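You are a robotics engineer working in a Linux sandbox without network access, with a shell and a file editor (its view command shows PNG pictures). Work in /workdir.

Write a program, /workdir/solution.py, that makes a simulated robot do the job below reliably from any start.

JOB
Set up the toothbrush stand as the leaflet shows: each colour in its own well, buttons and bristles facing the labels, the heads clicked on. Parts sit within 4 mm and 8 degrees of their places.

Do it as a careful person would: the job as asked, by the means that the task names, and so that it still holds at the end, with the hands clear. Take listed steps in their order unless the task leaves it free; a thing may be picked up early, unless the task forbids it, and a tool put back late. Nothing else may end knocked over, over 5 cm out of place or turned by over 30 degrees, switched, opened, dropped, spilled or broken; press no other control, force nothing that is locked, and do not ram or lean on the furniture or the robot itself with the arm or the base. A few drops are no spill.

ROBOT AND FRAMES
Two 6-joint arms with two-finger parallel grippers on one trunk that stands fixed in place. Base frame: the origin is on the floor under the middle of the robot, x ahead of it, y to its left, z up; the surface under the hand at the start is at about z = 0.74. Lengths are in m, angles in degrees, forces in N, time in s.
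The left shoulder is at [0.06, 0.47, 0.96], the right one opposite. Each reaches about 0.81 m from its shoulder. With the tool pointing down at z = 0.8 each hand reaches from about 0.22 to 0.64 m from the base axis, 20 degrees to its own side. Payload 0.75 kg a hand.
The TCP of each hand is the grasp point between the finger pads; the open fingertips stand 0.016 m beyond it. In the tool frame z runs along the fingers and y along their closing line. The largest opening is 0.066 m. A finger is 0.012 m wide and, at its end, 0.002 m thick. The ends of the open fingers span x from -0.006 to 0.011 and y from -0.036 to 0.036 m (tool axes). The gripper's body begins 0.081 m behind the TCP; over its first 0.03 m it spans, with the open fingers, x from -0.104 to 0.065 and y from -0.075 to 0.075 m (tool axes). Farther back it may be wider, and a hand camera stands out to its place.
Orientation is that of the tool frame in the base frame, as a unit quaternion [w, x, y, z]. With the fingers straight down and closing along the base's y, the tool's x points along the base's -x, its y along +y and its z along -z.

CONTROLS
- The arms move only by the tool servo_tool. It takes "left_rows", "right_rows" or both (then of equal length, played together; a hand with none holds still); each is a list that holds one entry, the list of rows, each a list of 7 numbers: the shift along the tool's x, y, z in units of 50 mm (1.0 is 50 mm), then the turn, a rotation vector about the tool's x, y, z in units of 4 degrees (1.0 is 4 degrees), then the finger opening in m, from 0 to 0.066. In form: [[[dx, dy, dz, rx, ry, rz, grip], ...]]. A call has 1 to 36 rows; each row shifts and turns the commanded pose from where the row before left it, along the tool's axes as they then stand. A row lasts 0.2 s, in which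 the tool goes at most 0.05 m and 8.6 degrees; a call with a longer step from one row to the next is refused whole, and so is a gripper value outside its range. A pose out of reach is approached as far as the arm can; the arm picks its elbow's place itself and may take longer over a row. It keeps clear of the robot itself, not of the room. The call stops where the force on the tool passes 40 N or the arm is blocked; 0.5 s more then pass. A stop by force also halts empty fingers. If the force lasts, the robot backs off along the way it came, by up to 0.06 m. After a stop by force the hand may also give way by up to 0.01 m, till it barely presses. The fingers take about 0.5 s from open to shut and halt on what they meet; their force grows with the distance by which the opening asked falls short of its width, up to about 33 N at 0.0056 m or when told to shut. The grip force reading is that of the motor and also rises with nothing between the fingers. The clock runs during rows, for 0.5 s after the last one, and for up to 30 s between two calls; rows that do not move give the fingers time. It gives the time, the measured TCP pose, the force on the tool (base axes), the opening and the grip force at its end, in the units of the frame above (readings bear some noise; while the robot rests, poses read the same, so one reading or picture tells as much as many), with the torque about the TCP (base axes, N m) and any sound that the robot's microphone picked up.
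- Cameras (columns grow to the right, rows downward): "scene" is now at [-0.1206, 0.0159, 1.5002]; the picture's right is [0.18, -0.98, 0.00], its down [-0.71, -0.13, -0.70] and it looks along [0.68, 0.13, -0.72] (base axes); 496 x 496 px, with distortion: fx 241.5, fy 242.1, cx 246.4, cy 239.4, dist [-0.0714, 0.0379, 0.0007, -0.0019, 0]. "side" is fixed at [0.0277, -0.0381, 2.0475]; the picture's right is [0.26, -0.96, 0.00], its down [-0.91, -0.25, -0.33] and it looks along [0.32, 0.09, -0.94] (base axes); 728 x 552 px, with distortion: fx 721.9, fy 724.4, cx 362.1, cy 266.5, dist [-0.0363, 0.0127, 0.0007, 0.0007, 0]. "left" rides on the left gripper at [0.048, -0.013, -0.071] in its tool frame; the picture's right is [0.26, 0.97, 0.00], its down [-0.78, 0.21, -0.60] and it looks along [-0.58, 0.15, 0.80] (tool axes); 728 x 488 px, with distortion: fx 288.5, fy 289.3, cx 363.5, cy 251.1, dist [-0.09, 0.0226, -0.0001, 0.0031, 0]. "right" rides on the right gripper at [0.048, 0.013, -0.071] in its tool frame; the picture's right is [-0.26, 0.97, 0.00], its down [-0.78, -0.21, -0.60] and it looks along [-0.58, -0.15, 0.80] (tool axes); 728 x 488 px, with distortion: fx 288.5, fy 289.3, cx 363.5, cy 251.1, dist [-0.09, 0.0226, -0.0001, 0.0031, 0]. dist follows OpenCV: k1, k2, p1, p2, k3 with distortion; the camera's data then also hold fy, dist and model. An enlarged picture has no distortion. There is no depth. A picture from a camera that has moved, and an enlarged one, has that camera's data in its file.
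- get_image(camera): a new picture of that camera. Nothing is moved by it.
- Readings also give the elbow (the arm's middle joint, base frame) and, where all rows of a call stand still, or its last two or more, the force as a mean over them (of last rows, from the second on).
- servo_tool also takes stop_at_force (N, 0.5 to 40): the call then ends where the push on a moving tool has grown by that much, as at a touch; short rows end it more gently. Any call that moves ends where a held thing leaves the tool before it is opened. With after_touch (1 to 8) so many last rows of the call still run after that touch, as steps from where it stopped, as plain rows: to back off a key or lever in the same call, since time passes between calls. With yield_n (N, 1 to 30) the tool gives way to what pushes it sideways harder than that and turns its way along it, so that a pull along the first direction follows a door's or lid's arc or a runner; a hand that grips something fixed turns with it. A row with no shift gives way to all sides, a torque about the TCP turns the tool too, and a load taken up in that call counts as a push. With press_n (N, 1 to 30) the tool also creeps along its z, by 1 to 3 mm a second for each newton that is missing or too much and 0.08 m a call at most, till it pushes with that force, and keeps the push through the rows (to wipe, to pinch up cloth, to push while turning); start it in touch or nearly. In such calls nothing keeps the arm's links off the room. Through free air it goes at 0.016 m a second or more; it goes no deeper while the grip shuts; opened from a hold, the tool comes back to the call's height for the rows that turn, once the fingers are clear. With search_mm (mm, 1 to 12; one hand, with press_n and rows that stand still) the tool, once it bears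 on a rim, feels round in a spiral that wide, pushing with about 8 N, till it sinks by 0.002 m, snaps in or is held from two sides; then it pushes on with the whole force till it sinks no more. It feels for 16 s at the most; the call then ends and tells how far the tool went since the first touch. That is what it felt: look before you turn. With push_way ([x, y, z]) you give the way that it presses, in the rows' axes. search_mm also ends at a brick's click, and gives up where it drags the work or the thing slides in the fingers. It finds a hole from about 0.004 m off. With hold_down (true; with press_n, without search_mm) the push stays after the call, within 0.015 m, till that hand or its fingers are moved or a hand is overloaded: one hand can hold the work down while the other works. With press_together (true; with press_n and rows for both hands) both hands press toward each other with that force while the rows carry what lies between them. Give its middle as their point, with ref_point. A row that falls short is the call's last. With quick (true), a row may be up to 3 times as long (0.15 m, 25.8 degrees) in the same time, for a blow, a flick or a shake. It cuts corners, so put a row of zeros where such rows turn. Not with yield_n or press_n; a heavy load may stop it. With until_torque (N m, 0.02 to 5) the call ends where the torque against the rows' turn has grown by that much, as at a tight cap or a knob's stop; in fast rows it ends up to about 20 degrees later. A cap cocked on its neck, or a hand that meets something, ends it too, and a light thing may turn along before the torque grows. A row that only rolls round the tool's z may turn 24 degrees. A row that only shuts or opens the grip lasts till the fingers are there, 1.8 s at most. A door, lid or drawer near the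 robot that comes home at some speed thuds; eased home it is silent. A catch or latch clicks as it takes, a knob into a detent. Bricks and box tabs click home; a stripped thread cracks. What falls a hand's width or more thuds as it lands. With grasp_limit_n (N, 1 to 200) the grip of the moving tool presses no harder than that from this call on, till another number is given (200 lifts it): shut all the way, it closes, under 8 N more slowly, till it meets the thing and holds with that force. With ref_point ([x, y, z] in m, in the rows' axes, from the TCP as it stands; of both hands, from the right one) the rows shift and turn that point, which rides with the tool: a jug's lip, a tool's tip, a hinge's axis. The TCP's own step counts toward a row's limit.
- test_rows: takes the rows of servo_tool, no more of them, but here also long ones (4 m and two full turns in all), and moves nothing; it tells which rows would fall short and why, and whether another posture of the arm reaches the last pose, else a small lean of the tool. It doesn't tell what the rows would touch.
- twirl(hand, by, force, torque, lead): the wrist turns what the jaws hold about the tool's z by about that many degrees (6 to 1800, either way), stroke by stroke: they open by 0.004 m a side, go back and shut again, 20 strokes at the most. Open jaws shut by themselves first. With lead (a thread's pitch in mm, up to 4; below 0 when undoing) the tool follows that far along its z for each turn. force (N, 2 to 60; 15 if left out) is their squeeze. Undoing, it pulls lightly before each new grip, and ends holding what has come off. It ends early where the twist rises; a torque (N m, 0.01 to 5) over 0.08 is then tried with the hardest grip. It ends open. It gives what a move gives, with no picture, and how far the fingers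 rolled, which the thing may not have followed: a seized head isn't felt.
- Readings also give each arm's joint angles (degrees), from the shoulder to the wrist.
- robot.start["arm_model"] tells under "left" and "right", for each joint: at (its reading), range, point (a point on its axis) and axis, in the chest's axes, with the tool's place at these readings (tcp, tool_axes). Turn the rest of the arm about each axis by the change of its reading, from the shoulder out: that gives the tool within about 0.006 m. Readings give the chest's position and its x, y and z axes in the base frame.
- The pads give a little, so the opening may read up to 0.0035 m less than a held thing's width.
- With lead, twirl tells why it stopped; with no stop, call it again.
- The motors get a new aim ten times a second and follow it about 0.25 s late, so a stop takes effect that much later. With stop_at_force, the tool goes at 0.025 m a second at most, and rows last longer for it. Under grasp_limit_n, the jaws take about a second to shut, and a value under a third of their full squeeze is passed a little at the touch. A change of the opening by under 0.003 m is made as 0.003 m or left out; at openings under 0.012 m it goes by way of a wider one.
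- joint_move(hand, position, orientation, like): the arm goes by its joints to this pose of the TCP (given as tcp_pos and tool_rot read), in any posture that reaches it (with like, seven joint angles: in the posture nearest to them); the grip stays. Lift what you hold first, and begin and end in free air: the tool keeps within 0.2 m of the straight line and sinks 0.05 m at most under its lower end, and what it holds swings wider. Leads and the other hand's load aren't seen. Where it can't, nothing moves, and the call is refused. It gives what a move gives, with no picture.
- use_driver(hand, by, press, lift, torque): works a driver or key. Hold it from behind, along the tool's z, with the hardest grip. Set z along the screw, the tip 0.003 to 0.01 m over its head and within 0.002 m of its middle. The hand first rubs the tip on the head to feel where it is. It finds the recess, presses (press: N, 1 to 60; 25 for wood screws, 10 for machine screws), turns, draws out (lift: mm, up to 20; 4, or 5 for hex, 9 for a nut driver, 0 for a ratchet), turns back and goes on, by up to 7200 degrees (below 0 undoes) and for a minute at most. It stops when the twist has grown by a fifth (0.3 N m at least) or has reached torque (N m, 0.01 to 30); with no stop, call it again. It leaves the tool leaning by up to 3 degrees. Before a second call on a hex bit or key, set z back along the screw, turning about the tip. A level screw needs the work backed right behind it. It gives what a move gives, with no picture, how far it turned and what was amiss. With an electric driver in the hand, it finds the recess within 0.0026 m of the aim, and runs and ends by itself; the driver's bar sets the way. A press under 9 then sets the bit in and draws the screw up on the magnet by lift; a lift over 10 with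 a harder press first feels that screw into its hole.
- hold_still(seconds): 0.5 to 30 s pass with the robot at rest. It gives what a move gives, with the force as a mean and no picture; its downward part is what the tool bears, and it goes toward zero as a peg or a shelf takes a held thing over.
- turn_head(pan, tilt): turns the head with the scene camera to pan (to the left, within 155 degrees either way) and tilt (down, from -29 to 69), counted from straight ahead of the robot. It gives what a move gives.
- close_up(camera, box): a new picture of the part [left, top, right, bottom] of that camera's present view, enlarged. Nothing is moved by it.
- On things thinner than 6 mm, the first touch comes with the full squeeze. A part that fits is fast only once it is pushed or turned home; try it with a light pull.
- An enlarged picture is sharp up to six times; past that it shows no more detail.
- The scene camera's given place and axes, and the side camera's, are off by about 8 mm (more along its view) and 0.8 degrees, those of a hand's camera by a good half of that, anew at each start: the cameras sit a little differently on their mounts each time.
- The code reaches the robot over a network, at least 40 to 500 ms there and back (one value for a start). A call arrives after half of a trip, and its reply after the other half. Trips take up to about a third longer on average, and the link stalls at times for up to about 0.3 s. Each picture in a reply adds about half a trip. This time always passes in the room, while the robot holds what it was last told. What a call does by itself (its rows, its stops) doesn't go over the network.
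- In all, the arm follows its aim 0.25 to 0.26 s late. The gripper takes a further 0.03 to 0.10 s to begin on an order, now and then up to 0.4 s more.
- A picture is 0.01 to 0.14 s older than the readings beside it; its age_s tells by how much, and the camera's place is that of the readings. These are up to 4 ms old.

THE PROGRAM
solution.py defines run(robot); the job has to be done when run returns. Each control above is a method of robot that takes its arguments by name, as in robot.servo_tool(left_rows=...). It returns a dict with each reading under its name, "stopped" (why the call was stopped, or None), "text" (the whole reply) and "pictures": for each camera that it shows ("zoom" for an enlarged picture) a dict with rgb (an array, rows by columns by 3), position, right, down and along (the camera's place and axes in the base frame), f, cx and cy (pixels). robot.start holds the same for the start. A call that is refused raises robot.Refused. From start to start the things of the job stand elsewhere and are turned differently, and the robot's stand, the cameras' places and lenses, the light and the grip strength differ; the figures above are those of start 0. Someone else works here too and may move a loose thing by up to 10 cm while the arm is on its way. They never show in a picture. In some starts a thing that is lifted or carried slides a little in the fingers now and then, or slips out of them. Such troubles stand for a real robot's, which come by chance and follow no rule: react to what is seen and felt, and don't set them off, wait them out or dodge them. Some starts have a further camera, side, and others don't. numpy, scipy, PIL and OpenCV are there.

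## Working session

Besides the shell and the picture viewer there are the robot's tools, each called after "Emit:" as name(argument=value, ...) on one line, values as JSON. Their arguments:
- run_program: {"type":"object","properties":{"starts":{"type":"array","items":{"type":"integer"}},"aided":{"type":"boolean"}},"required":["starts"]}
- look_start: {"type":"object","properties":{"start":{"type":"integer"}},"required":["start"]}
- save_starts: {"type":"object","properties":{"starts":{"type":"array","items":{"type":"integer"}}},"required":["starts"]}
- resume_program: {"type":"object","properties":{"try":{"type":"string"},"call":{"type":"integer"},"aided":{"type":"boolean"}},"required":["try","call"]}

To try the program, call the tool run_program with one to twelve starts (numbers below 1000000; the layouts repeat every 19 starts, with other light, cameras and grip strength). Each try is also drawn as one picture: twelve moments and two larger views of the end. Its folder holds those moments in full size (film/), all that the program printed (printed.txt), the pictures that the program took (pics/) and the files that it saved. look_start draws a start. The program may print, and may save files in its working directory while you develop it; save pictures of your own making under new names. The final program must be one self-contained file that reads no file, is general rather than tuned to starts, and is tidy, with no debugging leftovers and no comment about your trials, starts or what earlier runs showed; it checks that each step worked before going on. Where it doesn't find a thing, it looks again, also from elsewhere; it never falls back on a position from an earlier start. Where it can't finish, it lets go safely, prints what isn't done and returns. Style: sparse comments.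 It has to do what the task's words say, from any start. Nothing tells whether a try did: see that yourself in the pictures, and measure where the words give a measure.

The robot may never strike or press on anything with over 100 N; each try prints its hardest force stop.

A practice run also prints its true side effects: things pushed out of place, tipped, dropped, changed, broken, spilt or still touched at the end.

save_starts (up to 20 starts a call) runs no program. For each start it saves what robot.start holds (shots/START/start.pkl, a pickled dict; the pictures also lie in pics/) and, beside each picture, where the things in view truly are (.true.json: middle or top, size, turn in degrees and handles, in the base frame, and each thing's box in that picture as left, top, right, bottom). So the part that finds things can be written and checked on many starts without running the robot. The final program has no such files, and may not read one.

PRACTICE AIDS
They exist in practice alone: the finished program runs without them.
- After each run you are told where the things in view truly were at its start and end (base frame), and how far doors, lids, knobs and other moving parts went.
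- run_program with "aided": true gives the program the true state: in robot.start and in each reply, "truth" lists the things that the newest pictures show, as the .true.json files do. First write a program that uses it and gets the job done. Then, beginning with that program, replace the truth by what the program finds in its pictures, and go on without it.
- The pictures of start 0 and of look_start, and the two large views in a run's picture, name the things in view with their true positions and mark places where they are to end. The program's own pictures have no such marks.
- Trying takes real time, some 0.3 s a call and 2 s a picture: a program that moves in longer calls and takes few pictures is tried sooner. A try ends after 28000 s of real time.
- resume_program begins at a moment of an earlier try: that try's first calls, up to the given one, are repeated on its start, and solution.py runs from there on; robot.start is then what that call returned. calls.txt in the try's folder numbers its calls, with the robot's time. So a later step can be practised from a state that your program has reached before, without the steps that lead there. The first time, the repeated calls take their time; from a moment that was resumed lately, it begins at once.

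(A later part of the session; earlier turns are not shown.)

```bash
cd /workdir && cat src/a_geometry.py src/b_shapes.py
```

```text
"""Sets up the toothbrush stand in the leaflet's order: timer, handles, rings, heads, hoods.

One Kalman filter holds the arms' joint offsets, the cameras' mounts and the pose of every thing.
It is fed by fitting the things' outlines to the edges in the pictures. Grips and paths are planned
against that model, and each step is checked by sight before the next one begins.
"""
import itertools

import cv2
import numpy as np
from scipy.ndimage import maximum_filter
from scipy.sparse.csgraph import dijkstra
from scipy.spatial.transform import Rotation

MM = 0.001
TABLE = 0.74
X, Y, Z = np.eye(3)


class Setback(Exception):
    """A step did not work out."""


# ---------------------------------------------------------------- geometry

def norm(v):
    return np.linalg.norm(v, axis=-1)


def unit(v):
    v = np.asarray(v, float)
    return v / np.maximum(norm(v), 1e-12)[..., None]


def wrap(degrees):
    return (degrees + 180) % 360 - 180


def turn(axis, degrees):
    angle = np.radians(degrees)
    i, j = (axis + 1) % 3, (axis + 2) % 3
    T = np.zeros(np.shape(angle) + (4, 4))
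    T[..., axis, axis] = T[..., 3, 3] = 1
    T[..., i, i] = T[..., j, j] = np.cos(angle)
    T[..., j, i], T[..., i, j] = np.sin(angle), -np.sin(angle)
    return T


def shift(x=0.0, y=0.0, z=0.0):
    offset = np.stack(np.broadcast_arrays(x, y, z), -1)
    T = np.broadcast_to(np.eye(4), offset.shape[:-1] + (4, 4)).copy()
    T[..., :3, 3] = offset
    return T


def frame(rotation, position):
    T = shift(*position)
    T[:3, :3] = rotation
    return T


def inv(T):
    out = T.copy()
    out[..., :3, :3] = np.swapaxes(T[..., :3, :3], -1, -2)
    out[..., :3, 3] = -(out[..., :3, :3] @ T[..., :3, 3:])[..., 0]
    return out


def apply(T, points):
    points = np.asarray(points, float)
    offset = T[..., :3, 3] if points.ndim == 1 else T[..., None, :3, 3]
    return points @ np.swapaxes(T[..., :3, :3], -1, -2) + offset


def exp(step):
    return frame(Rotation.from_rotvec(step[3:]).as_matrix(), step[:3])


def log(T):
    return np.r_[T[:3, 3], Rotation.from_matrix(T[:3, :3]).as_rotvec()]


def adjoint(T):
    R = T[:3, :3]
    return np.block([[R, np.cross(T[:3, 3], R.T).T], [np.zeros((3, 3)), R]])


def heading(v):
    return np.degrees(np.arctan2(v[..., 1], v[..., 0]))


def yaw(T):
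    return heading(T[..., :3, 0])


def lean(T):
    return np.degrees(np.arccos(np.clip(T[..., 2, 2], -1, 1)))


def spread(mm, degrees):
    """Covariance of a pose from the standard deviations of its shifts and turns."""
    return np.diag(np.r_[np.ones(3) * mm * MM, np.radians(np.ones(3) * degrees)] ** 2)


# ---------------------------------------------------------------- the arm's build

UPPER_ARM = np.array([0.06, 0.0, 0.3])
FOREARM = 0.3
HAND = 0.1997
JOINT_AXES = (2, 1, 1, 2, 1, 2)
JOINT_LOW = np.array([-110, -70, 24, -160, 11, -168])
JOINT_HIGH = np.array([110, 66, 160, 160, 120, 168])
WIDEST = 0.066


def forward(q):
    """Frames of the six joints and of the tool, from the shoulder."""
    steps = (None, None, shift(*UPPER_ARM), shift(z=FOREARM), None, None)
    T, frames = np.eye(4), []
    for i, (axis, step) in enumerate(zip(JOINT_AXES, steps)):
        T = (T if step is None else T @ step) @ turn(axis, q[..., i])
        frames.append(T)
    return frames + [T @ shift(z=HAND)]


def inverse(T):
    """Joint angles for a tool pose; the elbow comes out straight where it is out of reach."""
    wrist = T[..., :3, 3] - HAND * T[..., :3, 2]
    upper, crook = norm(UPPER_ARM), np.arctan2(UPPER_ARM[0], UPPER_ARM[2])
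    bend = np.arccos(np.clip((norm(wrist) ** 2 - upper ** 2 - FOREARM ** 2) / (2 * upper * FOREARM), -1, 1))
    rise = np.arctan2(norm(wrist[..., :2]), wrist[..., 2])
    rise = rise - np.arctan2(FOREARM * np.sin(bend), upper + FOREARM * np.cos(bend))
    waist, shoulder, elbow = heading(wrist), np.degrees(rise - crook), np.degrees(bend + crook)
    M = inv(turn(2, waist) @ turn(1, shoulder + elbow)) @ T
    twist = np.degrees(np.arctan2(M[..., 2, 1], -M[..., 2, 0]))
    return np.stack([waist, shoulder, elbow, heading(M[..., :3, 2]), lean(M), twist], -1)


def twists(frames):
    """Each joint's motion per radian, as columns (velocity at the origin, turn)."""
    axes = np.array([T[:3, axis] for T, axis in zip(frames, JOINT_AXES)])
    return np.c_[np.cross([T[:3, 3] for T in frames[:6]], axes), axes].T


def finger_balls():
    """Balls (x, y, z, radius in mm) that fill the finger on the +y side of a shut gripper."""
    balls = []
    for back in (1, 4, 8, 13, 19, 26, 35, 46, 59):
        radius = 0.9 + 0.17 * back
        low, high = -3 - 0.4 * back + radius, 9 + (0.2 if back < 50 else 0.3) * back - radius
        balls += [(x, 0.107 * back + radius, 16 - back, radius) for x in np.linspace(low, high, 3 + (back < 20))]
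    return balls + [(x, 24, z, 18) for x in (-10, 8) for z in (-62, -80)]


FINGER = np.array(finger_balls()) * MM
PALM = np.array([(x, y, -94, 14) for x in (-20, 0, 20) for y in range(-63, 64, 21)]
                + [(-10, 0, -120, 36), (0, 0, -160, 38), (0, 0, -200, 38),
                   (-55, 0, -125, 24), (-88, 0, -112, 33)]) * MM
LENS_BALLS = np.array([(53, -14, -80, 17), (32, -8, -86, 9)]) * MM
FOREARM_BALLS = np.array([(0, 0, z, 36) for z in range(0, 280, 45)]) * MM
UPPER_ARM_BALLS = np.array([(0, 0, z, 48) for z in range(0, 301, 60)]) * MM


# ---------------------------------------------------------------- shapes
# Sizes are in mm, with the origin in the middle of a thing's foot and its front towards -y.
# An outline has a row for each edge point: place, tangent, outward direction, paint, gain.

def tint(*rgb):
    return unit(np.array(rgb) - np.mean(rgb))


PAINT = {"pink": tint(165, 80, 120), "blue": tint(30, 85, 160), "green": tint(35, 125, 50),
         "orange": tint(150, 75, 20), "wood": tint(180, 140, 85), "clear": tint(95, 108, 114),
         "light": unit([1, 1, 1]), "dark": -unit([1, 1, 1]), "plain": np.zeros(3)}
COLOURS = ("pink", "blue", "green")
WELLS = (-78, -26, 26, 78)
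WELL_Y, WELL_FLOOR, STAND_TOP = 4, 6, 26
LABEL_HALF, LABEL_FRONT, LABEL_BACK, LABEL_Z = 19.88, -33.45, -20.55, 26.5
PEGS, BLOCK_TOP = (-45, 0, 45), 10
SHOULDER, SHAFT_TIP, HEAD_SEAT = 150, 182, 159
LEAFLET_SLOPE = turn(0, -28)


def edge_rows(points, tangent, outward, paint, gain=1.0):
    rows = np.empty((len(points), 13))
    for k, column in enumerate((points, tangent, outward, PAINT[paint])):
        rows[:, 3 * k:3 * k + 3] = column
    rows[:, 12] = gain
    return rows


def line(a, b, outward, paint, step=5.0, gain=1.0):
    a, b = np.array(a, float), np.array(b, float)
    count = max(1, round(norm(b - a) / step))
    return edge_rows(a + (b - a) * (np.arange(count)[:, None] + 0.5) / count, b - a, outward, paint, gain)


def rectangle(x0, x1, y0, y1, z, paint, step=5.0):
    return np.vstack([line((x0, y, z), (x1, y, z), way * Y, paint, step) for y, way in ((y0, -1), (y1, 1))]
                     + [line((x, y0, z), (x, y1, z), way * X, paint, step) for x, way in ((x0, -1), (x1, 1))])


def moved(T, rows):
    rows = rows.copy()
    rows[:, :9] = (rows[:, :9].reshape(-1, 3) @ T[:3, :3].T).reshape(-1, 9)
    rows[:, :3] += T[:3, 3]
    return rows


def spokes(angles):
    return np.c_[np.cos(angles), np.sin(angles), np.zeros(len(angles))]


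def lathe(eye, profile, step=3.0, gain=1.0):
    """Silhouette and paint borders of a body turned about z; profile: (radius, z, paint up to the next)."""
    corners = np.array([p[:2] for p in profile], float)
    along = unit(np.diff(corners, axis=0))
    normals = along[:, ::-1] * [1, -1]
    distance, towards = max(norm(eye[:2]), 1e-6), np.arctan2(eye[1], eye[0])
    angles = np.radians(np.arange(7.5, 360, 15))
    out = spokes(towards + angles)
    facing = (normals[:, :1] * (distance * np.cos(angles) - corners[:-1, :1])
              + normals[:, 1:] * (eye[2] - corners[:-1, 1:]))
    rows = [np.empty((0, 13))]
    for i, (r, z, paint) in enumerate(profile[:-1]):
        if paint is None:
            continue
        (r2, z2), (nr, nz) = corners[i + 1], normals[i]
        cosine = (r - nz * (eye[2] - z) / nr) / distance if abs(nr) > 1e-6 else 2
        if abs(cosine) < 1 and abs(z2 - z) > 2:
            for side in spokes(towards + np.arccos(cosine) * np.array([-1, 1])):
                rows.append(line(side * r + Z * z, side * r2 + Z * z2, side * nr + Z * nz, paint, step, gain))
        before = profile[i - 1][2] if i else None
        if before is None:
            continue
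        points, tangent = out * r + Z * z, np.cross(Z, out)
        if along[i - 1] @ normals[i] > 0.01:
            rim = (facing[i - 1] * facing[i] < 0) & (np.arange(len(out)) % (1 + (r < 7)) == 0)
            blend = normals[i - 1] * abs(facing[i])[:, None] + normals[i] * abs(facing[i - 1])[:, None]
            rows.append(edge_rows(points, tangent, out * blend[:, :1] + Z * blend[:, 1:], paint, gain)[rim])
        elif before != paint:
            seen = np.minimum(facing[i - 1], facing[i]) > 0.25 * distance
            way, colour = (1, before) if paint == "plain" else (-1, paint)
            rows.append(edge_rows(points, tangent, way * Z, colour, gain)[seen])
    return np.vstack(rows)


def slab(eye, half_x, half_y, top, corner, fillet, paint, step):
    """Silhouette of a flat box with rounded top edges, along its straight stretches."""
    rows = []
    for out, half, length in ((X, half_x, half_y), (-X, half_x, half_y), (Y, half_y, half_x), (-Y, half_y, half_x)):
        along = np.cross(Z, out)
        near = eye @ out > half
        centre = out * (half - fillet) + Z * (fillet if near else top - fillet)
        normal = unit(np.cross(along, eye - centre))
        normal *= np.sign(normal @ (out + (-Z if near else Z)))
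        middle, reach = centre + normal * fillet, along * (length - corner)
        rows.append(line(middle - reach, middle + reach, normal, paint, step))
    return np.vstack(rows)


def stand_outline(eye, _):
    rows = [slab(eye, 112, 40, STAND_TOP, 13, 1, "light", 8)]
    for x in WELLS:
        rows.append(rectangle(x - LABEL_HALF, x + LABEL_HALF, LABEL_FRONT, LABEL_BACK, LABEL_Z, "dark", 5.5))
        out = spokes(np.arctan2(eye[1] - WELL_Y, eye[0] - x) + np.radians(np.linspace(-65, 65, 9)))
        radius = 13.5 if x == WELLS[3] else 15.3
        rows.append(edge_rows(out * radius + [x, WELL_Y, STAND_TOP], np.cross(Z, out), out, "dark"))
    return np.vstack(rows)


def block_outline(eye, _):
    return slab(eye, 70, 22, BLOCK_TOP, 4, 1, "wood", 5)


def leaflet_outline(eye, _):
    board = rectangle(-210, 210, 0, 297, 0, "light", 20)
    return moved(shift(y=-96) @ LEAFLET_SLOPE @ turn(0, 90), board)


def handle_outline(eye, colour):
    rows = [lathe(eye, [(0, 0, "plain"), (13, 0, "plain"), (14, 1, "plain"), (14, 26, colour), (14, 118, "plain"),
                        (14, 149, "plain"), (13, 150, "plain"), (5.8, 150, "plain"), (5.8, 157, None),
                        (2.5, 158, "plain"), (2.5, 177, "plain"), (1.2, 182, "plain"), (0, 182, None)], 3.5)]
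    return np.vstack(rows)


def timer_outline(eye, _):
    return lathe(eye, [(0, 0, "orange"), (12, 0, "orange"), (12, 21, "orange"), (11.6, 21, "plain"),
                       (11.6, 70, "orange"), (12, 70, "orange"), (12, 81, "orange"), (11, 82, "orange"),
                       (0, 82, None)], 2.5)


def ring_outline(eye, colour):
    return lathe(eye, [(6.2, 0, colour), (11, 0, colour), (11, 8.4, colour), (10.4, 9, colour), (7.4, 9, "plain"),
                       (6.2, 7.8, "plain"), (6.2, 0, None)], 2.0)


def head_outline(eye, _):
    stem = lathe(eye, [(0, 0, "plain"), (7, 0, "plain"), (7, 22, "plain"), (4, 34, "plain"), (3.5, 58, None)], 2.0)
    T = shift(z=65) @ turn(0, 90)
    disc = lathe(apply(inv(T), eye), [(0, -3.5, "plain"), (7, -3.5, "plain"), (7, 1.5, "plain"), (5.8, 1.5, "blue"),
                                      (5.8, 9, "blue"), (0, 9, None)], 2.0)
    return np.vstack([stem, moved(T, disc)])


def hood_outline(eye, _):
    return lathe(eye, [(0, 0, "plain"), (14, 0, "plain"), (14, 88, "plain"), (12, 90, "plain"), (0, 90, None)],
                 3.0, gain=3.0)


def finger_outline(opening):
    rows = []
    for side in (-1, 1):
        tip, heel = np.array([8.06, side * opening / 2, 15.35]), np.array([-1.6, side * (opening / 2 - 0.2), 14.9])
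        outer = tip + side * 1.76 * Y
        rows += [line(tip, heel, Z, "dark", 1.2),
                 line(heel, heel + 30 * np.array([-0.374, side * 0.107, -1]), -X - side * Y, "dark", 1.2),
                 line(outer, outer + 25 * np.array([0.197, side * 0.448, -1]), Z + side * Y, "dark", 1.2)]
    return np.vstack(rows)


def prism(half_x, half_y, corner, low, high, T=np.eye(4)):
    """An upright solid with a rounded rectangle for its section."""
    T = T @ shift(z=(low + high) / 2)
    T[:3, 3] *= MM
    return T, np.array([half_x - corner, half_y - corner, (high - low) / 2, corner]) * MM


def rod(radius, low, high):
    return prism(radius, radius, radius, low, high)


OUTLINES = {"stand": stand_outline, "block": block_outline, "leaflet": leaflet_outline, "handle": handle_outline,
            "timer": timer_outline, "ring": ring_outline, "head": head_outline, "hood": hood_outline}
SOLIDS = {
    "stand": [prism(112, 40, 12, 0, STAND_TOP)],
    "block": [prism(70, 22, 1, 0, BLOCK_TOP)] + [prism(2.5, 2.5, 2.5, 10, 20, shift(x=x)) for x in PEGS],
    "leaflet": [prism(210, 20, 1, 0, 297, shift(y=-96) @ LEAFLET_SLOPE @ shift(y=20))],
    "handle": [rod(14, 0, SHOULDER), rod(5.8, SHOULDER, 158), rod(2.5, 158, SHAFT_TIP)],
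    "timer": [rod(12, 0, 82)],
    "ring": [rod(11, 0, 9)],
    "head": [rod(7, 0, 24), rod(4, 24, 58), prism(7, 7, 7, -3.5, 9, shift(z=65) @ turn(0, 90))],
    "hood": [rod(14, 0, 90)],
}
HEIGHT = {"stand": 26, "block": 10, "leaflet": 265, "handle": 182, "timer": 82, "ring": 9, "head": 72, "hood": 90}
RADIUS = {"handle": 14, "timer": 12, "ring": 11, "head": 7, "hood": 14}
```

```bash
cd /workdir && cat src/c_belief.py src/d_vision.py
```

```text
# ---------------------------------------------------------------- the filter

class Belief:
    """Kalman filter over the small errors of many six-fold unknowns."""

    SIZE = 6 * 32

    def __init__(self):
        self.P = np.zeros((self.SIZE, self.SIZE))
        self.members = []

    def enrol(self, member):
        self.members.append(member)
        return slice(6 * len(self.members) - 6, 6 * len(self.members))

    def fade(self, slot, keep, noise):
        self.P[slot] *= keep
        self.P[:, slot] *= keep
        self.P[slot, slot] += noise

    def relate(self, viewer, node):
        """The node's pose as the viewer has it, and how that hangs on the unknowns."""
        (A, JA), (B, JB) = viewer.locate(), node.locate()
        return inv(A) @ B, adjoint(inv(B)) @ (JB - JA)

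    def correct(self, H, weight, pull):
        PH = self.P @ H.T
        gain = PH @ np.linalg.inv(np.eye(6) + weight @ H @ PH)
        step = gain @ pull
        self.P -= gain @ weight @ PH.T
        self.P = (self.P + self.P.T) / 2
        for member in self.members:
            member.nudge(step[member.slot])


class Offsets:
    """How far six joints truly stand from their readings, in degrees."""

    def __init__(self, belief, degrees):
        self.belief, self.slot = belief, belief.enrol(self)
        self.value, self.cov = np.zeros(6), np.diag(np.radians(degrees) ** 2)
        self.fade(0)

    def fade(self, keep):
        self.value *= keep
        self.belief.fade(self.slot, keep, (1 - keep ** 2) * self.cov)

    def nudge(self, step):
        self.value += np.degrees(step)


class Node:
    """A frame with an uncertain pose on its parent (or in the room)."""

    def __init__(self, belief, parent=None, T=np.eye(4), cov=0):
        self.belief, self.slot = belief, belief.enrol(self)
        self.put(parent, T, cov)

    def put(self, parent, T, cov):
        self.parent, self.T = parent, T
        self.belief.fade(self.slot, 0, cov)

    def loosen(self, cov):
        self.belief.fade(self.slot, 1, cov)

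    def nudge(self, step):
        self.T = self.T @ exp(step)

    @property
    def pose(self):
        return self.T if self.parent is None else self.parent.pose @ self.T

    def locate(self):
        T, J = (np.eye(4), np.zeros((6, Belief.SIZE))) if self.parent is None else self.parent.locate()
        T = T @ self.T
        J[:, self.slot] += adjoint(T)
        return T, J


class Thing(Node):
    def __init__(self, belief, kind, colour=None):
        super().__init__(belief)
        self.kind, self.colour = kind, colour
        self.name = f"{colour} {kind}" if colour else kind
        self.height = HEIGHT[kind] * MM
        self.known = False

    def outline(self, eye):
        rows = OUTLINES[self.kind](eye / MM, self.colour)
        rows[:, :3] *= MM
        return rows

    def solids(self, pose=None):
        pose = self.pose if pose is None else pose
        return [(pose @ T, size) for T, size in SOLIDS[self.kind]]

    def corners(self):
        signs = np.array(list(itertools.product((-1, 1), repeat=3)))
        return np.vstack([apply(T, signs * (size[:3] + [size[3], size[3], 0])) for T, size in self.solids()])

    def balls(self):
        """Balls along a part's axis, in its own frame."""
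        radius = RADIUS[self.kind] * MM
        if self.kind == "ring":
            return np.c_[spokes(np.arange(8) * np.pi / 4) * 6.5 * MM + Z * 4.5 * MM, np.full(8, 4.5 * MM)]
        z = np.linspace(0.7 * radius, self.height - 0.7 * radius, round(self.height / radius))
        return np.c_[0 * z, 0 * z, z, np.full(len(z), radius)]


def distance(points, solids, reach):
    """Signed distance of each point from the nearest solid, as far as `reach`."""
    flat = points.reshape(-1, 3)
    x, y, z = np.ascontiguousarray(flat.T, np.float32)
    nearest = np.full(len(flat), reach)
    for T, size in solids:
        half = abs(T[:3, :3]) @ (size[:3] + [size[3], size[3], 0]) + reach
        low, high = (T[:3, 3] - half).astype(np.float32), (T[:3, 3] + half).astype(np.float32)
        close = np.flatnonzero((z < high[2]) & (x > low[0]) & (x < high[0]) & (y > low[1]) & (y < high[1]))
        if len(close):
            p = abs((flat[close] - T[:3, 3]) @ T[:3, :3]) - size[:3]
            across = np.hypot(np.maximum(p[:, 0], 0), np.maximum(p[:, 1], 0)) - size[3]
            across += np.minimum(np.maximum(p[:, 0], p[:, 1]), 0)
            outside = np.hypot(np.maximum(across, 0), np.maximum(p[:, 2], 0))
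            nearest[close] = np.minimum(nearest[close], outside + np.minimum(np.maximum(across, p[:, 2]), 0))
    return nearest.reshape(points.shape[:-1])


def clearance(balls, solids):
    """The least gap between each set of balls and the solids."""
    return (distance(balls[..., :3], solids, 0.08) - balls[..., 3]).min(-1)


def in_sight(eye, points, solids, balls):
    """Which points the eye sees past the solids and balls."""
    length = norm(eye - points)
    rays = (eye - points) / length[:, None]
    steps = np.r_[1.5, 3, 5, 8, 12, np.arange(17, 320, 8)] * MM
    samples = points[:, None] + rays[:, None] * np.minimum(steps, length[:, None])[..., None]
    seen = distance(samples, solids, MM).min(1) > -0.7 * MM
    offset = balls[:, :3] - points[:, None]
    reach = np.clip((offset * rays[:, None]).sum(-1), 0, length[:, None])
    return seen & (norm(offset - reach[..., None] * rays[:, None]) > balls[:, 3] + MM).all(1)


# ---------------------------------------------------------------- vision

EDGE_CONTRAST = 12.0
RANDOM = np.random.default_rng(0)


def told_pose(data):
    u, _, v = np.linalg.svd(np.c_[data["right"], data["down"], data["along"]])
    return frame(u @ v, data["position"])


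class Camera(Node):
    def __init__(self, belief, name, data, parent, T, cov):
        super().__init__(belief, parent, T, cov)
        self.name = name
        self.lens = np.array([[data["f"], 0, data["cx"]], [0, data["f"], data["cy"]], [0, 0, 1]])
        self.size = np.array(data["rgb"].shape[1::-1], float)
        rgb = data["rgb"].reshape(-1, 3).astype(float)
        rgb = rgb[(rgb.min(1) > 45) & (rgb.max(1) < 240)]
        self.balance = 1 / np.median(rgb / rgb.mean(1, keepdims=True), axis=0)

    def box(self, points, pad=0.012):
        """The part of the view that holds these points of the room."""
        p = apply(inv(self.pose), points)
        p[:, 2] = np.maximum(p[:, 2], 0.03)
        xy = p[:, :2] / p[:, 2:]
        xy /= (1 + 0.12 * np.minimum(norm(xy), 1.5) ** 2)[:, None] ** 0.6
        uv, margin = xy * self.lens[0, 0] + self.lens[:2, 2], pad * self.lens[0, 0] / p[:, 2:]
        low, high = np.clip((uv - margin).min(0), 0, self.size), np.clip((uv + margin).max(0), 0, self.size)
        half = self.size / 2 * np.clip(((high - low) / self.size).max(), 1 / 6, 0.99)
        middle = np.clip((low + high) / 2, half + 1, self.size - half - 1)
        return [int(round(v)) for v in (*(middle - half), *(middle + half))]


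class Picture:
    """An enlarged picture, which has no distortion."""

    def __init__(self, camera, data):
        self.camera, self.f, self.centre = camera, data["f"], np.array([data["cx"], data["cy"]])
        self.image = cv2.GaussianBlur((data["rgb"] * camera.balance).astype(np.float32), (0, 0), 0.8)
        self.size = np.array(self.image.shape[1::-1])
        self.levels = {}

    def pixels(self, points):
        return points[..., :2] / np.maximum(points[..., 2:], 0.01) * self.f + self.centre

    def holds(self, uv):
        return ((uv > 3) & (uv < self.size - 4)).all(-1)

    def colours(self, uv):
        grid = uv.reshape(len(uv), -1, 2).astype(np.float32)
        found = cv2.remap(self.image, grid, None, cv2.INTER_LINEAR, borderMode=cv2.BORDER_REPLICATE)
        return found.reshape(uv.shape[:-1] + (3,))

    def normals(self, T, rows):
        """Pixels of an outline at pose T before the camera, its outward normals, and the pixels' derivatives."""
        p = apply(T, rows[:, :3])
        lens = np.zeros((len(p), 2, 3))
        lens[:, 0, 0] = lens[:, 1, 1] = 1
        lens[:, :, 2] = -p[:, :2] / p[:, 2:]
        lens = (lens * self.f / p[:, 2:, None]) @ T[:3, :3]
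        normal = unit((lens @ rows[:, 3:6, None])[..., 0])[:, ::-1] * [1, -1]
        normal *= np.sign(((lens @ rows[:, 6:9, None])[..., 0] * normal).sum(1))[:, None]
        return self.pixels(p), normal, np.concatenate([lens, np.cross(rows[:, None, :3], lens)], -1)

    def evidence(self, uv, normal, rows, blur):
        """How well, from 0 to 1, the picture shows each edge at these pixels, when blurred by so many pixels."""
        level = int(np.clip(round(np.log2(max(blur, 1))), 0, 4))
        if level not in self.levels:
            image = self.image
            for _ in range(level):
                image = cv2.pyrDown(image)
            image = cv2.GaussianBlur(image, (0, 0), 0.7)
            self.levels[level] = np.stack([cv2.Sobel(image, -1, 1 - k, k, scale=0.3) for k in (0, 1)], 2)
        slopes = self.levels[level]
        at = np.clip(np.round(uv / 2 ** level).astype(int), 0, np.array(slopes.shape[1::-1]) - 1)
        slope = slopes[at[..., 1], at[..., 0]]
        n = normal.astype(np.float32)[..., None]
        across = slope[..., 0, :] * n[:, 0] + slope[..., 1, :] * n[:, 1]
        along = slope[..., 0, :] * n[:, 1] - slope[..., 1, :] * n[:, 0]
        strength = np.maximum(response(across, rows) - np.maximum(response(along, rows), response(-along, rows)), 0)
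        return strength / (strength + 0.6) * self.holds(uv)


def response(slope, rows):
    """Strength of an outward colour slope as the edge of each row's paint."""
    paint = rows[:, 9:12].astype(np.float32)
    painted = np.maximum(-np.einsum("...ij,ij->...i", slope, paint), 0)
    plain = np.sqrt(np.einsum("...j,...j->...", slope, slope))
    return np.where(paint.any(1), painted, plain) * (rows[:, 12] / EDGE_CONTRAST).astype(np.float32)


class Fit:
    """Fits an outline to a picture, from the pose T before the camera and its covariance."""

    def __init__(self, picture, outline, T, cov):
        self.picture, self.outline, self.expected, self.T = picture, outline, T, T
        self.cov = cov + spread(0.02, 0.005)
        self.prior = np.linalg.inv(self.cov)
        self.quality = self.count = 0
        self.rows = outline(T)
        if len(self.rows) >= 10:
            self.search()
            self.rows = outline(self.T)
        if len(self.rows) >= 10:
            self.refine()
            self.refine()

    def search(self):
        cov = self.cov
        for _ in range(7):
            rows = self.rows[::1 + len(self.rows) // 130]
            uv, normal, J = self.picture.normals(self.T, rows)
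            across = (normal[:, None] @ J)[:, 0]
            scatter = np.sqrt(np.percentile(((across @ cov) * across).sum(1), 70))
            if scatter < 0.8:
                break
            steps = RANDOM.standard_normal((1200, 6)) @ np.linalg.cholesky(cov).T
            steps[0] = 0
            total = steps + log(inv(self.expected) @ self.T)
            shown = self.picture.evidence(uv + np.moveaxis(J @ steps.T, 2, 0), normal, rows, scatter / 3)
            score = 60 * shown.mean(1) - 0.5 * ((total @ self.prior) * total).sum(1)
            best = steps[np.argsort(-score)[:25]]
            self.T = self.T @ exp(best[np.argmin(norm((best[:5] - np.median(best[:5], 0)) @ across.T))])
            cov = 0.8 * np.cov(best.T) + 0.08 * cov

    def refine(self):
        rows, reach = self.rows, 6
        uv, normal, J = self.picture.normals(self.T, rows)
        J = (normal[:, None] @ J)[:, 0]
        tangent, steps = normal[:, ::-1] * [1, -1], np.arange(-reach - 1, reach + 2)
        grid = (uv[:, None, None] + normal[:, None, None] * steps[:, None, None]
                + tangent[:, None, None] * np.array([-2.4, -1.2, 0, 1.2, 2.4])[:, None])
        profile = self.picture.colours(grid).mean(2)
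        strength = response(np.swapaxes(profile[:, 2:] - profile[:, :-2], 0, 1), rows).T
        left, middle, right = strength[:, :-2], strength[:, 1:-1], strength[:, 2:]
        peak = (middle >= left) & (middle > right) & (middle > 0.35)
        place = steps[2:-2] + 0.5 * (left - right) / np.minimum(left - 2 * middle + right, -1e-6)
        merit = peak * middle / (middle + 1)
        start, step, each = log(inv(self.expected) @ self.T), np.zeros(6), np.arange(len(rows))
        for width in (2.5, 1.6, 1.0, 0.7, 0.7):
            likely = merit / (1 + ((place - (J @ step)[:, None]) / width) ** 2) ** 2
            chosen = likely.argmax(1)
            found, trust = place[each, chosen], likely[each, chosen] / 0.5 ** 2
            weight = J.T @ (J * trust[:, None])
            step = np.linalg.solve(weight + self.prior, J.T @ (trust * found) - self.prior @ start)
        self.miss = np.where(peak[each, chosen], found - J @ step, np.inf)
        self.count = int((abs(self.miss) < 1.2).sum())
        self.quality = self.count / len(rows)
        self.weight, self.pull = weight, J.T @ (trust * found) + weight @ start
        self.T = self.T @ exp(step)
        self.surprise = (start + step) @ self.prior @ (start + step)

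    def tell(self, belief, H):
        """Passes the fit on to the filter, allowing for errors that all its edges share."""
        middle = self.rows[:, :3].mean(0)
        ray = apply(inv(self.T), np.zeros(3)) - middle
        size = np.sqrt(((self.rows[:, :3] - middle) ** 2).sum(1).mean())
        blur = np.hypot(0.08 * MM, 0.25 * norm(ray) / self.picture.f)
        shared = spread(blur / MM, np.degrees(1.5 * blur / size))
        shared[:3, :3] += np.outer(ray, ray) * (blur / size) ** 2
        A = adjoint(shift(*middle))
        damp = np.linalg.inv(np.eye(6) + self.weight @ A @ shared @ A.T)
        belief.correct(H, damp @ self.weight, damp @ self.pull)
```

```bash
cd /workdir && cat src/e_arm.py src/f_cell.py
```

```text
# ---------------------------------------------------------------- the arms

# The command has to lead a joint by its sag plus its friction; both grow with the torque that it bears.
SAG = np.array([0, -0.18, -0.11, -1.0, -0.6, 0])
FRICTION = np.array([0.15, 0.5, 0.35, 0.15, 0.2, 0.25])
LOAD_FRICTION = np.array([0, 0.09, 0, 0, 0, 0])
STIFFNESS = np.array([100, 300, 300, 40, 60, 20])
MASSES = ((1, 0.2, 0.8), (2, 0.18, 0.73), (4, 0.1, 0.7))


class Arm:
    def __init__(self, cell, side):
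        self.cell, self.side, self.sign = cell, side, 1 if side == "left" else -1
        belief, start = cell.belief, cell.robot.start
        self.mount = shift(0.06, self.sign * 0.47, 0.96)
        self.base = Node(belief, None, self.mount, spread(1.0, 0.05))
        self.offsets = Offsets(belief, [2.2, 0.5, 0.5, 2.2, 2.2, 2.2])
        self.drift = Offsets(belief, [0.08] * 6)
        self.tool = Node(belief, self, cov=spread(0.4, 0.2))

        along = unit([-0.5768, self.sign * 0.1533, 0.8023])
        down = unit(np.cross(along, [self.sign * 0.2564, 0.9666, 0]))
        self.lens = frame(np.c_[np.cross(down, along), down, along], [0.048, -self.sign * 0.0127, -0.071])
        data = start["pictures"][side]
        self.camera = Camera(belief, side, data, self.tool, self.lens, spread(np.array([3, 3, 5]), 0.4))
        self.lens_bias = (told_pose(data) @ inv(self.lens))[:3, 3] - start[side + "_tcp_pos"]

        self.q = self.part = None
        self.read(start)
        self.aim, self.opening = self.q, WIDEST
        self.way, self.learnt = np.zeros(6, int), np.zeros((3, 6))
        self.home = inverse(inv(self.mount) @ shift(0.40, self.sign * 0.55, 1.12) @ slant(self.sign * 14, 45))

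    def read(self, reply):
        w, *xyz = reply[self.side + "_tool_rot"]
        self.width = reply[self.side + "_gripper_width"]
        self.note(frame(Rotation.from_quat([*xyz, w]).as_matrix(), reply[self.side + "_tcp_pos"]))

    def read_picture(self, data):
        self.note(shift(*-self.lens_bias) @ told_pose(data) @ inv(self.lens))

    def note(self, reading):
        q = inverse(inv(self.mount) @ reading)
        if self.q is not None:
            self.drift.fade(np.exp(-norm(q - self.q) / 40))
        self.q = q

    def frames(self, q):
        return [self.base.T @ T for T in forward(q + self.offsets.value + self.drift.value)]

    @property
    def pose(self):
        return self.frames(self.q)[-1]

    def locate(self):
        frames, J = self.frames(self.q), self.base.locate()[1]
        J[:, self.offsets.slot] = J[:, self.drift.slot] = twists(frames)
        return frames[-1], J

    def tool_at(self, q):
        return self.frames(q)[-1] @ self.tool.T

    def solve(self, tool):
        """The joint readings at which the tool truly has this pose."""
        return inverse(inv(self.base.T) @ tool @ inv(self.tool.T)) - self.offsets.value - self.drift.value

    def balls(self, q=None, opening=None, part=None, lens=True):
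        """Balls that fill the arm at q, the fingers first, with the part that it carries."""
        frames = self.frames(self.q if q is None else q)
        tool = frames[-1] @ self.tool.T
        finger = FINGER + [0, (self.width if opening is None else opening) / 2, 0, 0]
        hand = [finger, finger * [1, -1, 1, 1], PALM] + [LENS_BALLS * [1, self.sign, 1, 1]] * lens
        groups = [(tool, np.vstack(hand)), (frames[2], FOREARM_BALLS), (frames[1], UPPER_ARM_BALLS)]
        if part is not None:
            groups.append((tool @ part.T, part.balls()))
        centres = np.concatenate([apply(T, balls[:, :3]) for T, balls in groups], -2)
        radii = np.concatenate([balls[:, 3:] for _, balls in groups])
        return np.concatenate([centres, np.broadcast_to(radii, centres.shape[:-1] + (1,))], -1)

    def lead(self, q):
        frames = forward(q)
        J, torque = twists(frames), np.zeros(6)
        for link, reach, mass in MASSES:
            centre = apply(frames[link], Z * reach)
            torque[:link + 1] += (J.T @ np.r_[-Z, np.cross(centre, -Z)])[:link + 1] * 9.81 * mass
        return SAG * torque + self.way * (FRICTION + LOAD_FRICTION * abs(torque)) + self.learnt[self.way, range(6)]

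    def steer(self, step, least=0.02):
        self.way = np.where(abs(step) > least, np.sign(step), self.way).astype(int)

    def learn(self, q):
        self.learnt[self.way, range(6)] += 0.75 * np.clip(q - self.q, -0.6, 0.6)
        self.learnt = np.clip(self.learnt, -1.2, 1.2)

    def send(self, aims, rest=1, **options):
        rows, T = [], forward(self.aim)[-1]
        for goal in forward(np.reshape(aims, (-1, 6)))[-1]:
            step, T = log(inv(T) @ goal), goal
            parts = int(max(norm(step[:3]) / 0.045, np.degrees(norm(step[3:])) / 8)) + 1
            for k in range(parts):
                ahead = Rotation.from_rotvec(-step[3:] * k / parts).apply(step[:3])
                rows.append([*(ahead / 0.05 / parts), *(np.degrees(step[3:]) / 4 / parts)])
        rows = [[float(v) for v in (*row, self.opening)] for row in rows + [[0] * 6] * rest]
        if len(aims):
            self.aim = aims[-1]
        for first in range(0, len(rows), 36):
            reply = self.cell.call("servo_tool", **{self.side + "_rows": [rows[first:first + 36]]}, **options)
            if reply["stopped"]:
                self.aim = self.q
                return False
        return True

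    def follow(self, path, pace=0.03, **options):
        """Goes through these joint readings, by at most `pace` metres a row and easing at both ends."""
        corners = np.array([self.q, *path])
        fine = np.vstack([np.linspace(a, b, int(abs(b - a).max()) + 1, endpoint=False)
                          for a, b in zip(corners, corners[1:])] + [corners[-1]])
        marks = apply(forward(fine)[-1], [[0, 0, 0], [0.2, 0, 0], [0, 0, -HAND], [0, 0, 0.1]])
        run = np.r_[0, np.cumsum(norm(np.diff(marks, axis=0)).max(1) + 1e-9)]
        stops = [min(0.001, run[-1] / 2)]
        while stops[-1] < run[-1]:
            stops.append(stops[-1] + min(pace, 0.004 + 0.45 * min(stops[-1], run[-1] - stops[-1])))
        stops = np.array(stops) * run[-1] / stops[-1]
        qs = np.array([np.interp(stops, run, joint) for joint in fine.T]).T
        aims = []
        for before, q, after in zip([self.q, *qs], qs, [*qs[1:], qs[-1]]):
            self.steer(after - q if len(aims) == 0 else q - before)
            aims.append(q + self.lead(q))
        return self.send(aims, **options)

    def line(self, tool, pace=0.012, **options):
        """Takes the tool straight to this pose."""
        start = self.tool.pose
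        step = log(inv(start) @ tool)
        count = int(norm(step[:3]) / 0.01) + 1
        path = self.solve(np.array([start @ exp(step * (k + 1) / count) for k in range(count)]))
        return self.follow(path, pace, **options)

    def jump(self, aim):
        """A short move by the joints, which also pins down the commanded pose."""
        T = self.mount @ forward(aim)[-1]
        *xyz, w = Rotation.from_matrix(T[:3, :3]).as_quat().tolist()
        like = np.insert(aim * [-self.sign, 1, 1, -self.sign, 1, -self.sign], 2, 0)
        try:
            reply = self.cell.call("joint_move", hand=self.side, position=T[:3, 3].tolist(), orientation=[w, *xyz],
                                   like=like.tolist())
            self.aim = self.q if reply["stopped"] else aim
        except self.cell.robot.Refused:
            self.send([aim])

    def arrive(self, q):
        self.jump(q + self.lead(q))
        self.learn(q)

    def settle(self, tool, point, sideways=0.3 * MM, upwards=1.5 * MM):
        """Trims the pose in free air till `point` (in the tool's frame) is where it should be."""
        for _ in range(6):
            now = self.tool.pose
            miss = apply(tool, point) - apply(now, point)
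            twist = np.degrees(norm(log(inv(now) @ tool)[3:]))
            if norm(miss[:2]) < sideways and abs(miss[2]) < upwards and twist < 0.5:
                return
            q = self.solve(tool)
            self.steer(q - self.q, np.array([0.02, 0.1, 0.06, 0.06, 0.06, 0.1]))
            self.arrive(q)

    def grip(self, opening, **options):
        self.opening = float(np.clip(opening, 0, WIDEST))
        self.send([], rest=3, **options)


def slant(azimuth, tilt):
    """The tool pointing down, tilted outwards along the azimuth, with its camera beneath."""
    return turn(2, azimuth) @ turn(1, 180 - np.asarray(tilt, float))


# ---------------------------------------------------------------- the cell: looking and travelling

WALL, CEILING = 0.80, 1.45


def reachable(q):
    return ((q > JOINT_LOW) & (q < JOINT_HIGH)).all(-1)


def strain(q):
    """Cost of a posture: a straight elbow or wrist moves less exactly."""
    return (np.maximum(48 - q[..., 2], 0) / 11) ** 2 + (np.maximum(26 - q[..., 4], 0) / 9) ** 2 + (q[..., 3] / 90) ** 2


class Cell:
    def __init__(self, robot):
        self.robot, self.belief = robot, Belief()
        self.clicked = False
        self.arms = [Arm(self, "left"), Arm(self, "right")]
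        data = robot.start["pictures"]["scene"]
        self.camera = Camera(self.belief, "scene", data, None, told_pose(data), spread(np.array([7, 7, 12]), 0.7))
        self.stand, self.leaflet, self.block, self.timer = (Thing(self.belief, kind)
                                                            for kind in ("stand", "leaflet", "block", "timer"))
        self.handles, self.rings = ([Thing(self.belief, kind, c) for c in COLOURS] for kind in ("handle", "ring"))
        self.heads, self.hoods = ([Thing(self.belief, kind) for _ in COLOURS] for kind in ("head", "hood"))
        self.parts = [*self.handles, self.timer, *self.heads, *self.rings, *self.hoods]
        self.things = [self.stand, self.leaflet, self.block, *self.parts]

    def call(self, control, **arguments):
        reply = getattr(self.robot, control)(**arguments)
        for arm in self.arms:
            arm.read(reply)
        self.clicked |= "click" in reply["text"]
        return reply

    def other(self, arm):
        return self.arms[arm is self.arms[0]]

    def solids(self, but=()):
        return [solid for thing in self.things if thing.known and thing not in but for solid in thing.solids()]

    def photo(self, camera, points):
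        data = self.robot.close_up(camera=camera.name, box=camera.box(points))["pictures"]["zoom"]
        for arm in self.arms:
            if camera is arm.camera:
                arm.read_picture(data)
        return Picture(camera, data)

    def screens(self, camera, but=()):
        """The solids and balls that can hide something from this camera."""
        balls = np.vstack([arm.balls(lens=camera is not arm.camera) for arm in self.arms])
        return self.solids([*self.hoods, self.leaflet, *but]), balls

    def fit(self, picture, thing):
        T, H = self.belief.relate(picture.camera, thing)
        pose, screens = thing.pose, self.screens(picture.camera, [thing] * (thing.kind == "ring"))

        def outline(T):
            eye = inv(T)[:3, 3]
            rows = thing.outline(eye)
            points = apply(T, rows[:, :3])
            rows = rows[(points[:, 2] > 0.03) & picture.holds(picture.pixels(points))]
            return rows[in_sight(apply(pose, eye), apply(pose, rows[:, :3]), *screens)]

        return Fit(picture, outline, T, H @ self.belief.P @ H.T), H

    def measure(self, picture, thing):
        """True where the picture shows the thing (which is then noted), False where not, None where it cannot."""
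        fit, H = self.fit(picture, thing)
        if len(fit.rows) < 14:
            return None
        if fit.quality < 0.6 or fit.surprise > 30:
            return False
        fit.tell(self.belief, H)
        return True

    def calibrate_fingers(self, arm):
        rows = finger_outline(arm.width / MM)
        rows[:, :3] *= MM
        picture = self.photo(arm.camera, apply(arm.tool.pose, rows[:, :3]))
        T, H = self.belief.relate(arm.camera, arm.tool)
        fit = Fit(picture, lambda _: rows, T, H @ self.belief.P @ H.T)
        if fit.quality > 0.7:
            fit.tell(self.belief, H)
        return fit.quality > 0.7

    def room(self, arm, q, solids, opening=None):
        """The gap round the arm and its load at joints q."""
        balls = arm.balls(q, opening, arm.part)
        centres, radii = balls[..., :3], balls[..., 3]
        other = self.other(arm).balls(part=self.other(arm).part)
        other, some = other[other[:, 3] > 6 * MM][::2], np.s_[..., ::3, None]
        apart = norm(centres[..., ::3, None, :] - other[:, :3]) - radii[some] - other[:, 3] - 0.035
        walls = np.minimum(np.minimum(centres[..., 2] - TABLE, CEILING - centres[..., 2]), WALL - centres[..., 0])
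        return np.minimum(np.minimum(clearance(balls, solids), apart.min((-1, -2))), (walls - radii).min(-1))

    def route(self, arm, goal):
        """Joint waypoints to the goal that keep clear of everything and keep the load upright."""
        solids, ends = self.solids([arm.part]), np.array([arm.q, goal])
        tools = arm.tool_at(ends)
        gaps = np.maximum(self.room(arm, ends, solids), -4 * MM) - 1.5 * MM
        tipping = 180 if arm.part is None else 25 + lean(tools @ arm.part.T).max()

        def free(q):
            tool = arm.tool_at(q)
            needed = (gaps + 0.2 * norm(tool[:, None, :3, 3] - tools[:, :3, 3])).min(1)
            upright = arm.part is None or lean(tool @ arm.part.T) < tipping
            return (self.room(arm, q, solids) > np.minimum(needed, 0.02)) & upright

        def passable(a, b):
            between = np.linspace(a, b, int(abs(b - a) @ [1.4, 1.4, 1, 0.3, 0.5, 0.3] / 1.2) + 2)
            return free(between[len(between) // 7::4]).all() and free(between).all()

        if passable(*ends):
            return [goal]
        for count in (120, 300):
            share = np.clip(RANDOM.uniform(-0.3, 1.3, (count, 1)), 0, 1)
            size = RANDOM.uniform(0.1, 1, (count, 1)) * count / 120
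            vias = arm.tool_at(ends[0] + share * (ends[1] - ends[0]))
            vias[:, :3, 3] += size * RANDOM.normal([0, 0, 0.1], 0.05, (count, 3)) - vias[:, :3, 2] * size * 0.05
            vias = arm.solve(vias) + size * RANDOM.normal(0, 4, (count, 6))
            vias[:, 2] = np.maximum(vias[:, 2], 30)
            vias = vias[reachable(vias)]
            nodes = np.vstack([ends, vias[free(vias)]])
            cost = norm((nodes[:, None] - nodes) * [1, 1, 1, 0.4, 0.5, 0.3]) + 3
            passed = set()
            for _ in range(3 * count):
                before = dijkstra(cost, indices=1, return_predecessors=True)[1]
                chain = [0]
                while before[chain[-1]] >= 0:
                    chain.append(before[chain[-1]])
                if chain[-1] != 1:
                    break
                for a, b in zip(chain, chain[1:]):
                    if (a, b) not in passed and not passable(nodes[a], nodes[b]):
                        cost[a, b] = cost[b, a] = np.inf
                        break
                    passed.add((a, b))
                else:
                    return nodes[chain[1:]]
        raise Setback(f"no way for the {arm.side} arm")

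    def travel(self, arm, q):
        if abs(q - arm.q).max() > 1:
            if not arm.follow(self.route(arm, q)):
                raise Setback(f"the {arm.side} arm was stopped on its way")
            arm.arrive(q)

    def vantages(self, arm, points, across=None, but=(), near=0.2):
        """Postures from which the arm's camera sees these points, the best first."""
        middle = (points.min(0) + points.max(0)) / 2
        nearest = max(near, 2.4 * norm(points - middle).max())
        swing, tilt, away = (v.ravel() for v in np.meshgrid(np.arange(-75, 76, 15), np.arange(0, 61, 12),
                                                            nearest + np.array([0, 0.05, 0.11, 0.2, 0.3])))
        tools = slant(heading(middle - arm.mount[:3, 3]) + swing, tilt)
        aside = np.radians(22)
        tools[:, :3, 3] = middle - apply(tools @ arm.camera.T, np.array([0, -np.sin(aside), np.cos(aside)])
                                         * away[:, None, None])[:, 0]
        q = arm.solve(tools)
        eyes = (tools @ arm.camera.T)[:, :3, 3]
        cost = away / 0.12 + 0.3 * strain(q) + abs(q - arm.q).max(1) / 150
        if across is not None:
            cost += 4 * abs(unit(eyes - middle) @ unit(across - middle)) ** 2
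        good = np.flatnonzero(reachable(q))
        good = good[self.room(arm, q[good], self.solids([arm.part])) > 0.025]
        good = good[np.argsort(cost[good])][:80]
        solids, balls = self.solids([*self.hoods, self.leaflet, *but]), self.other(arm).balls()
        for i in good:
            cost[i] += 8 * (1 - in_sight(eyes[i], points, solids, balls).mean())
        return q[good[np.argsort(cost[good])]]
```

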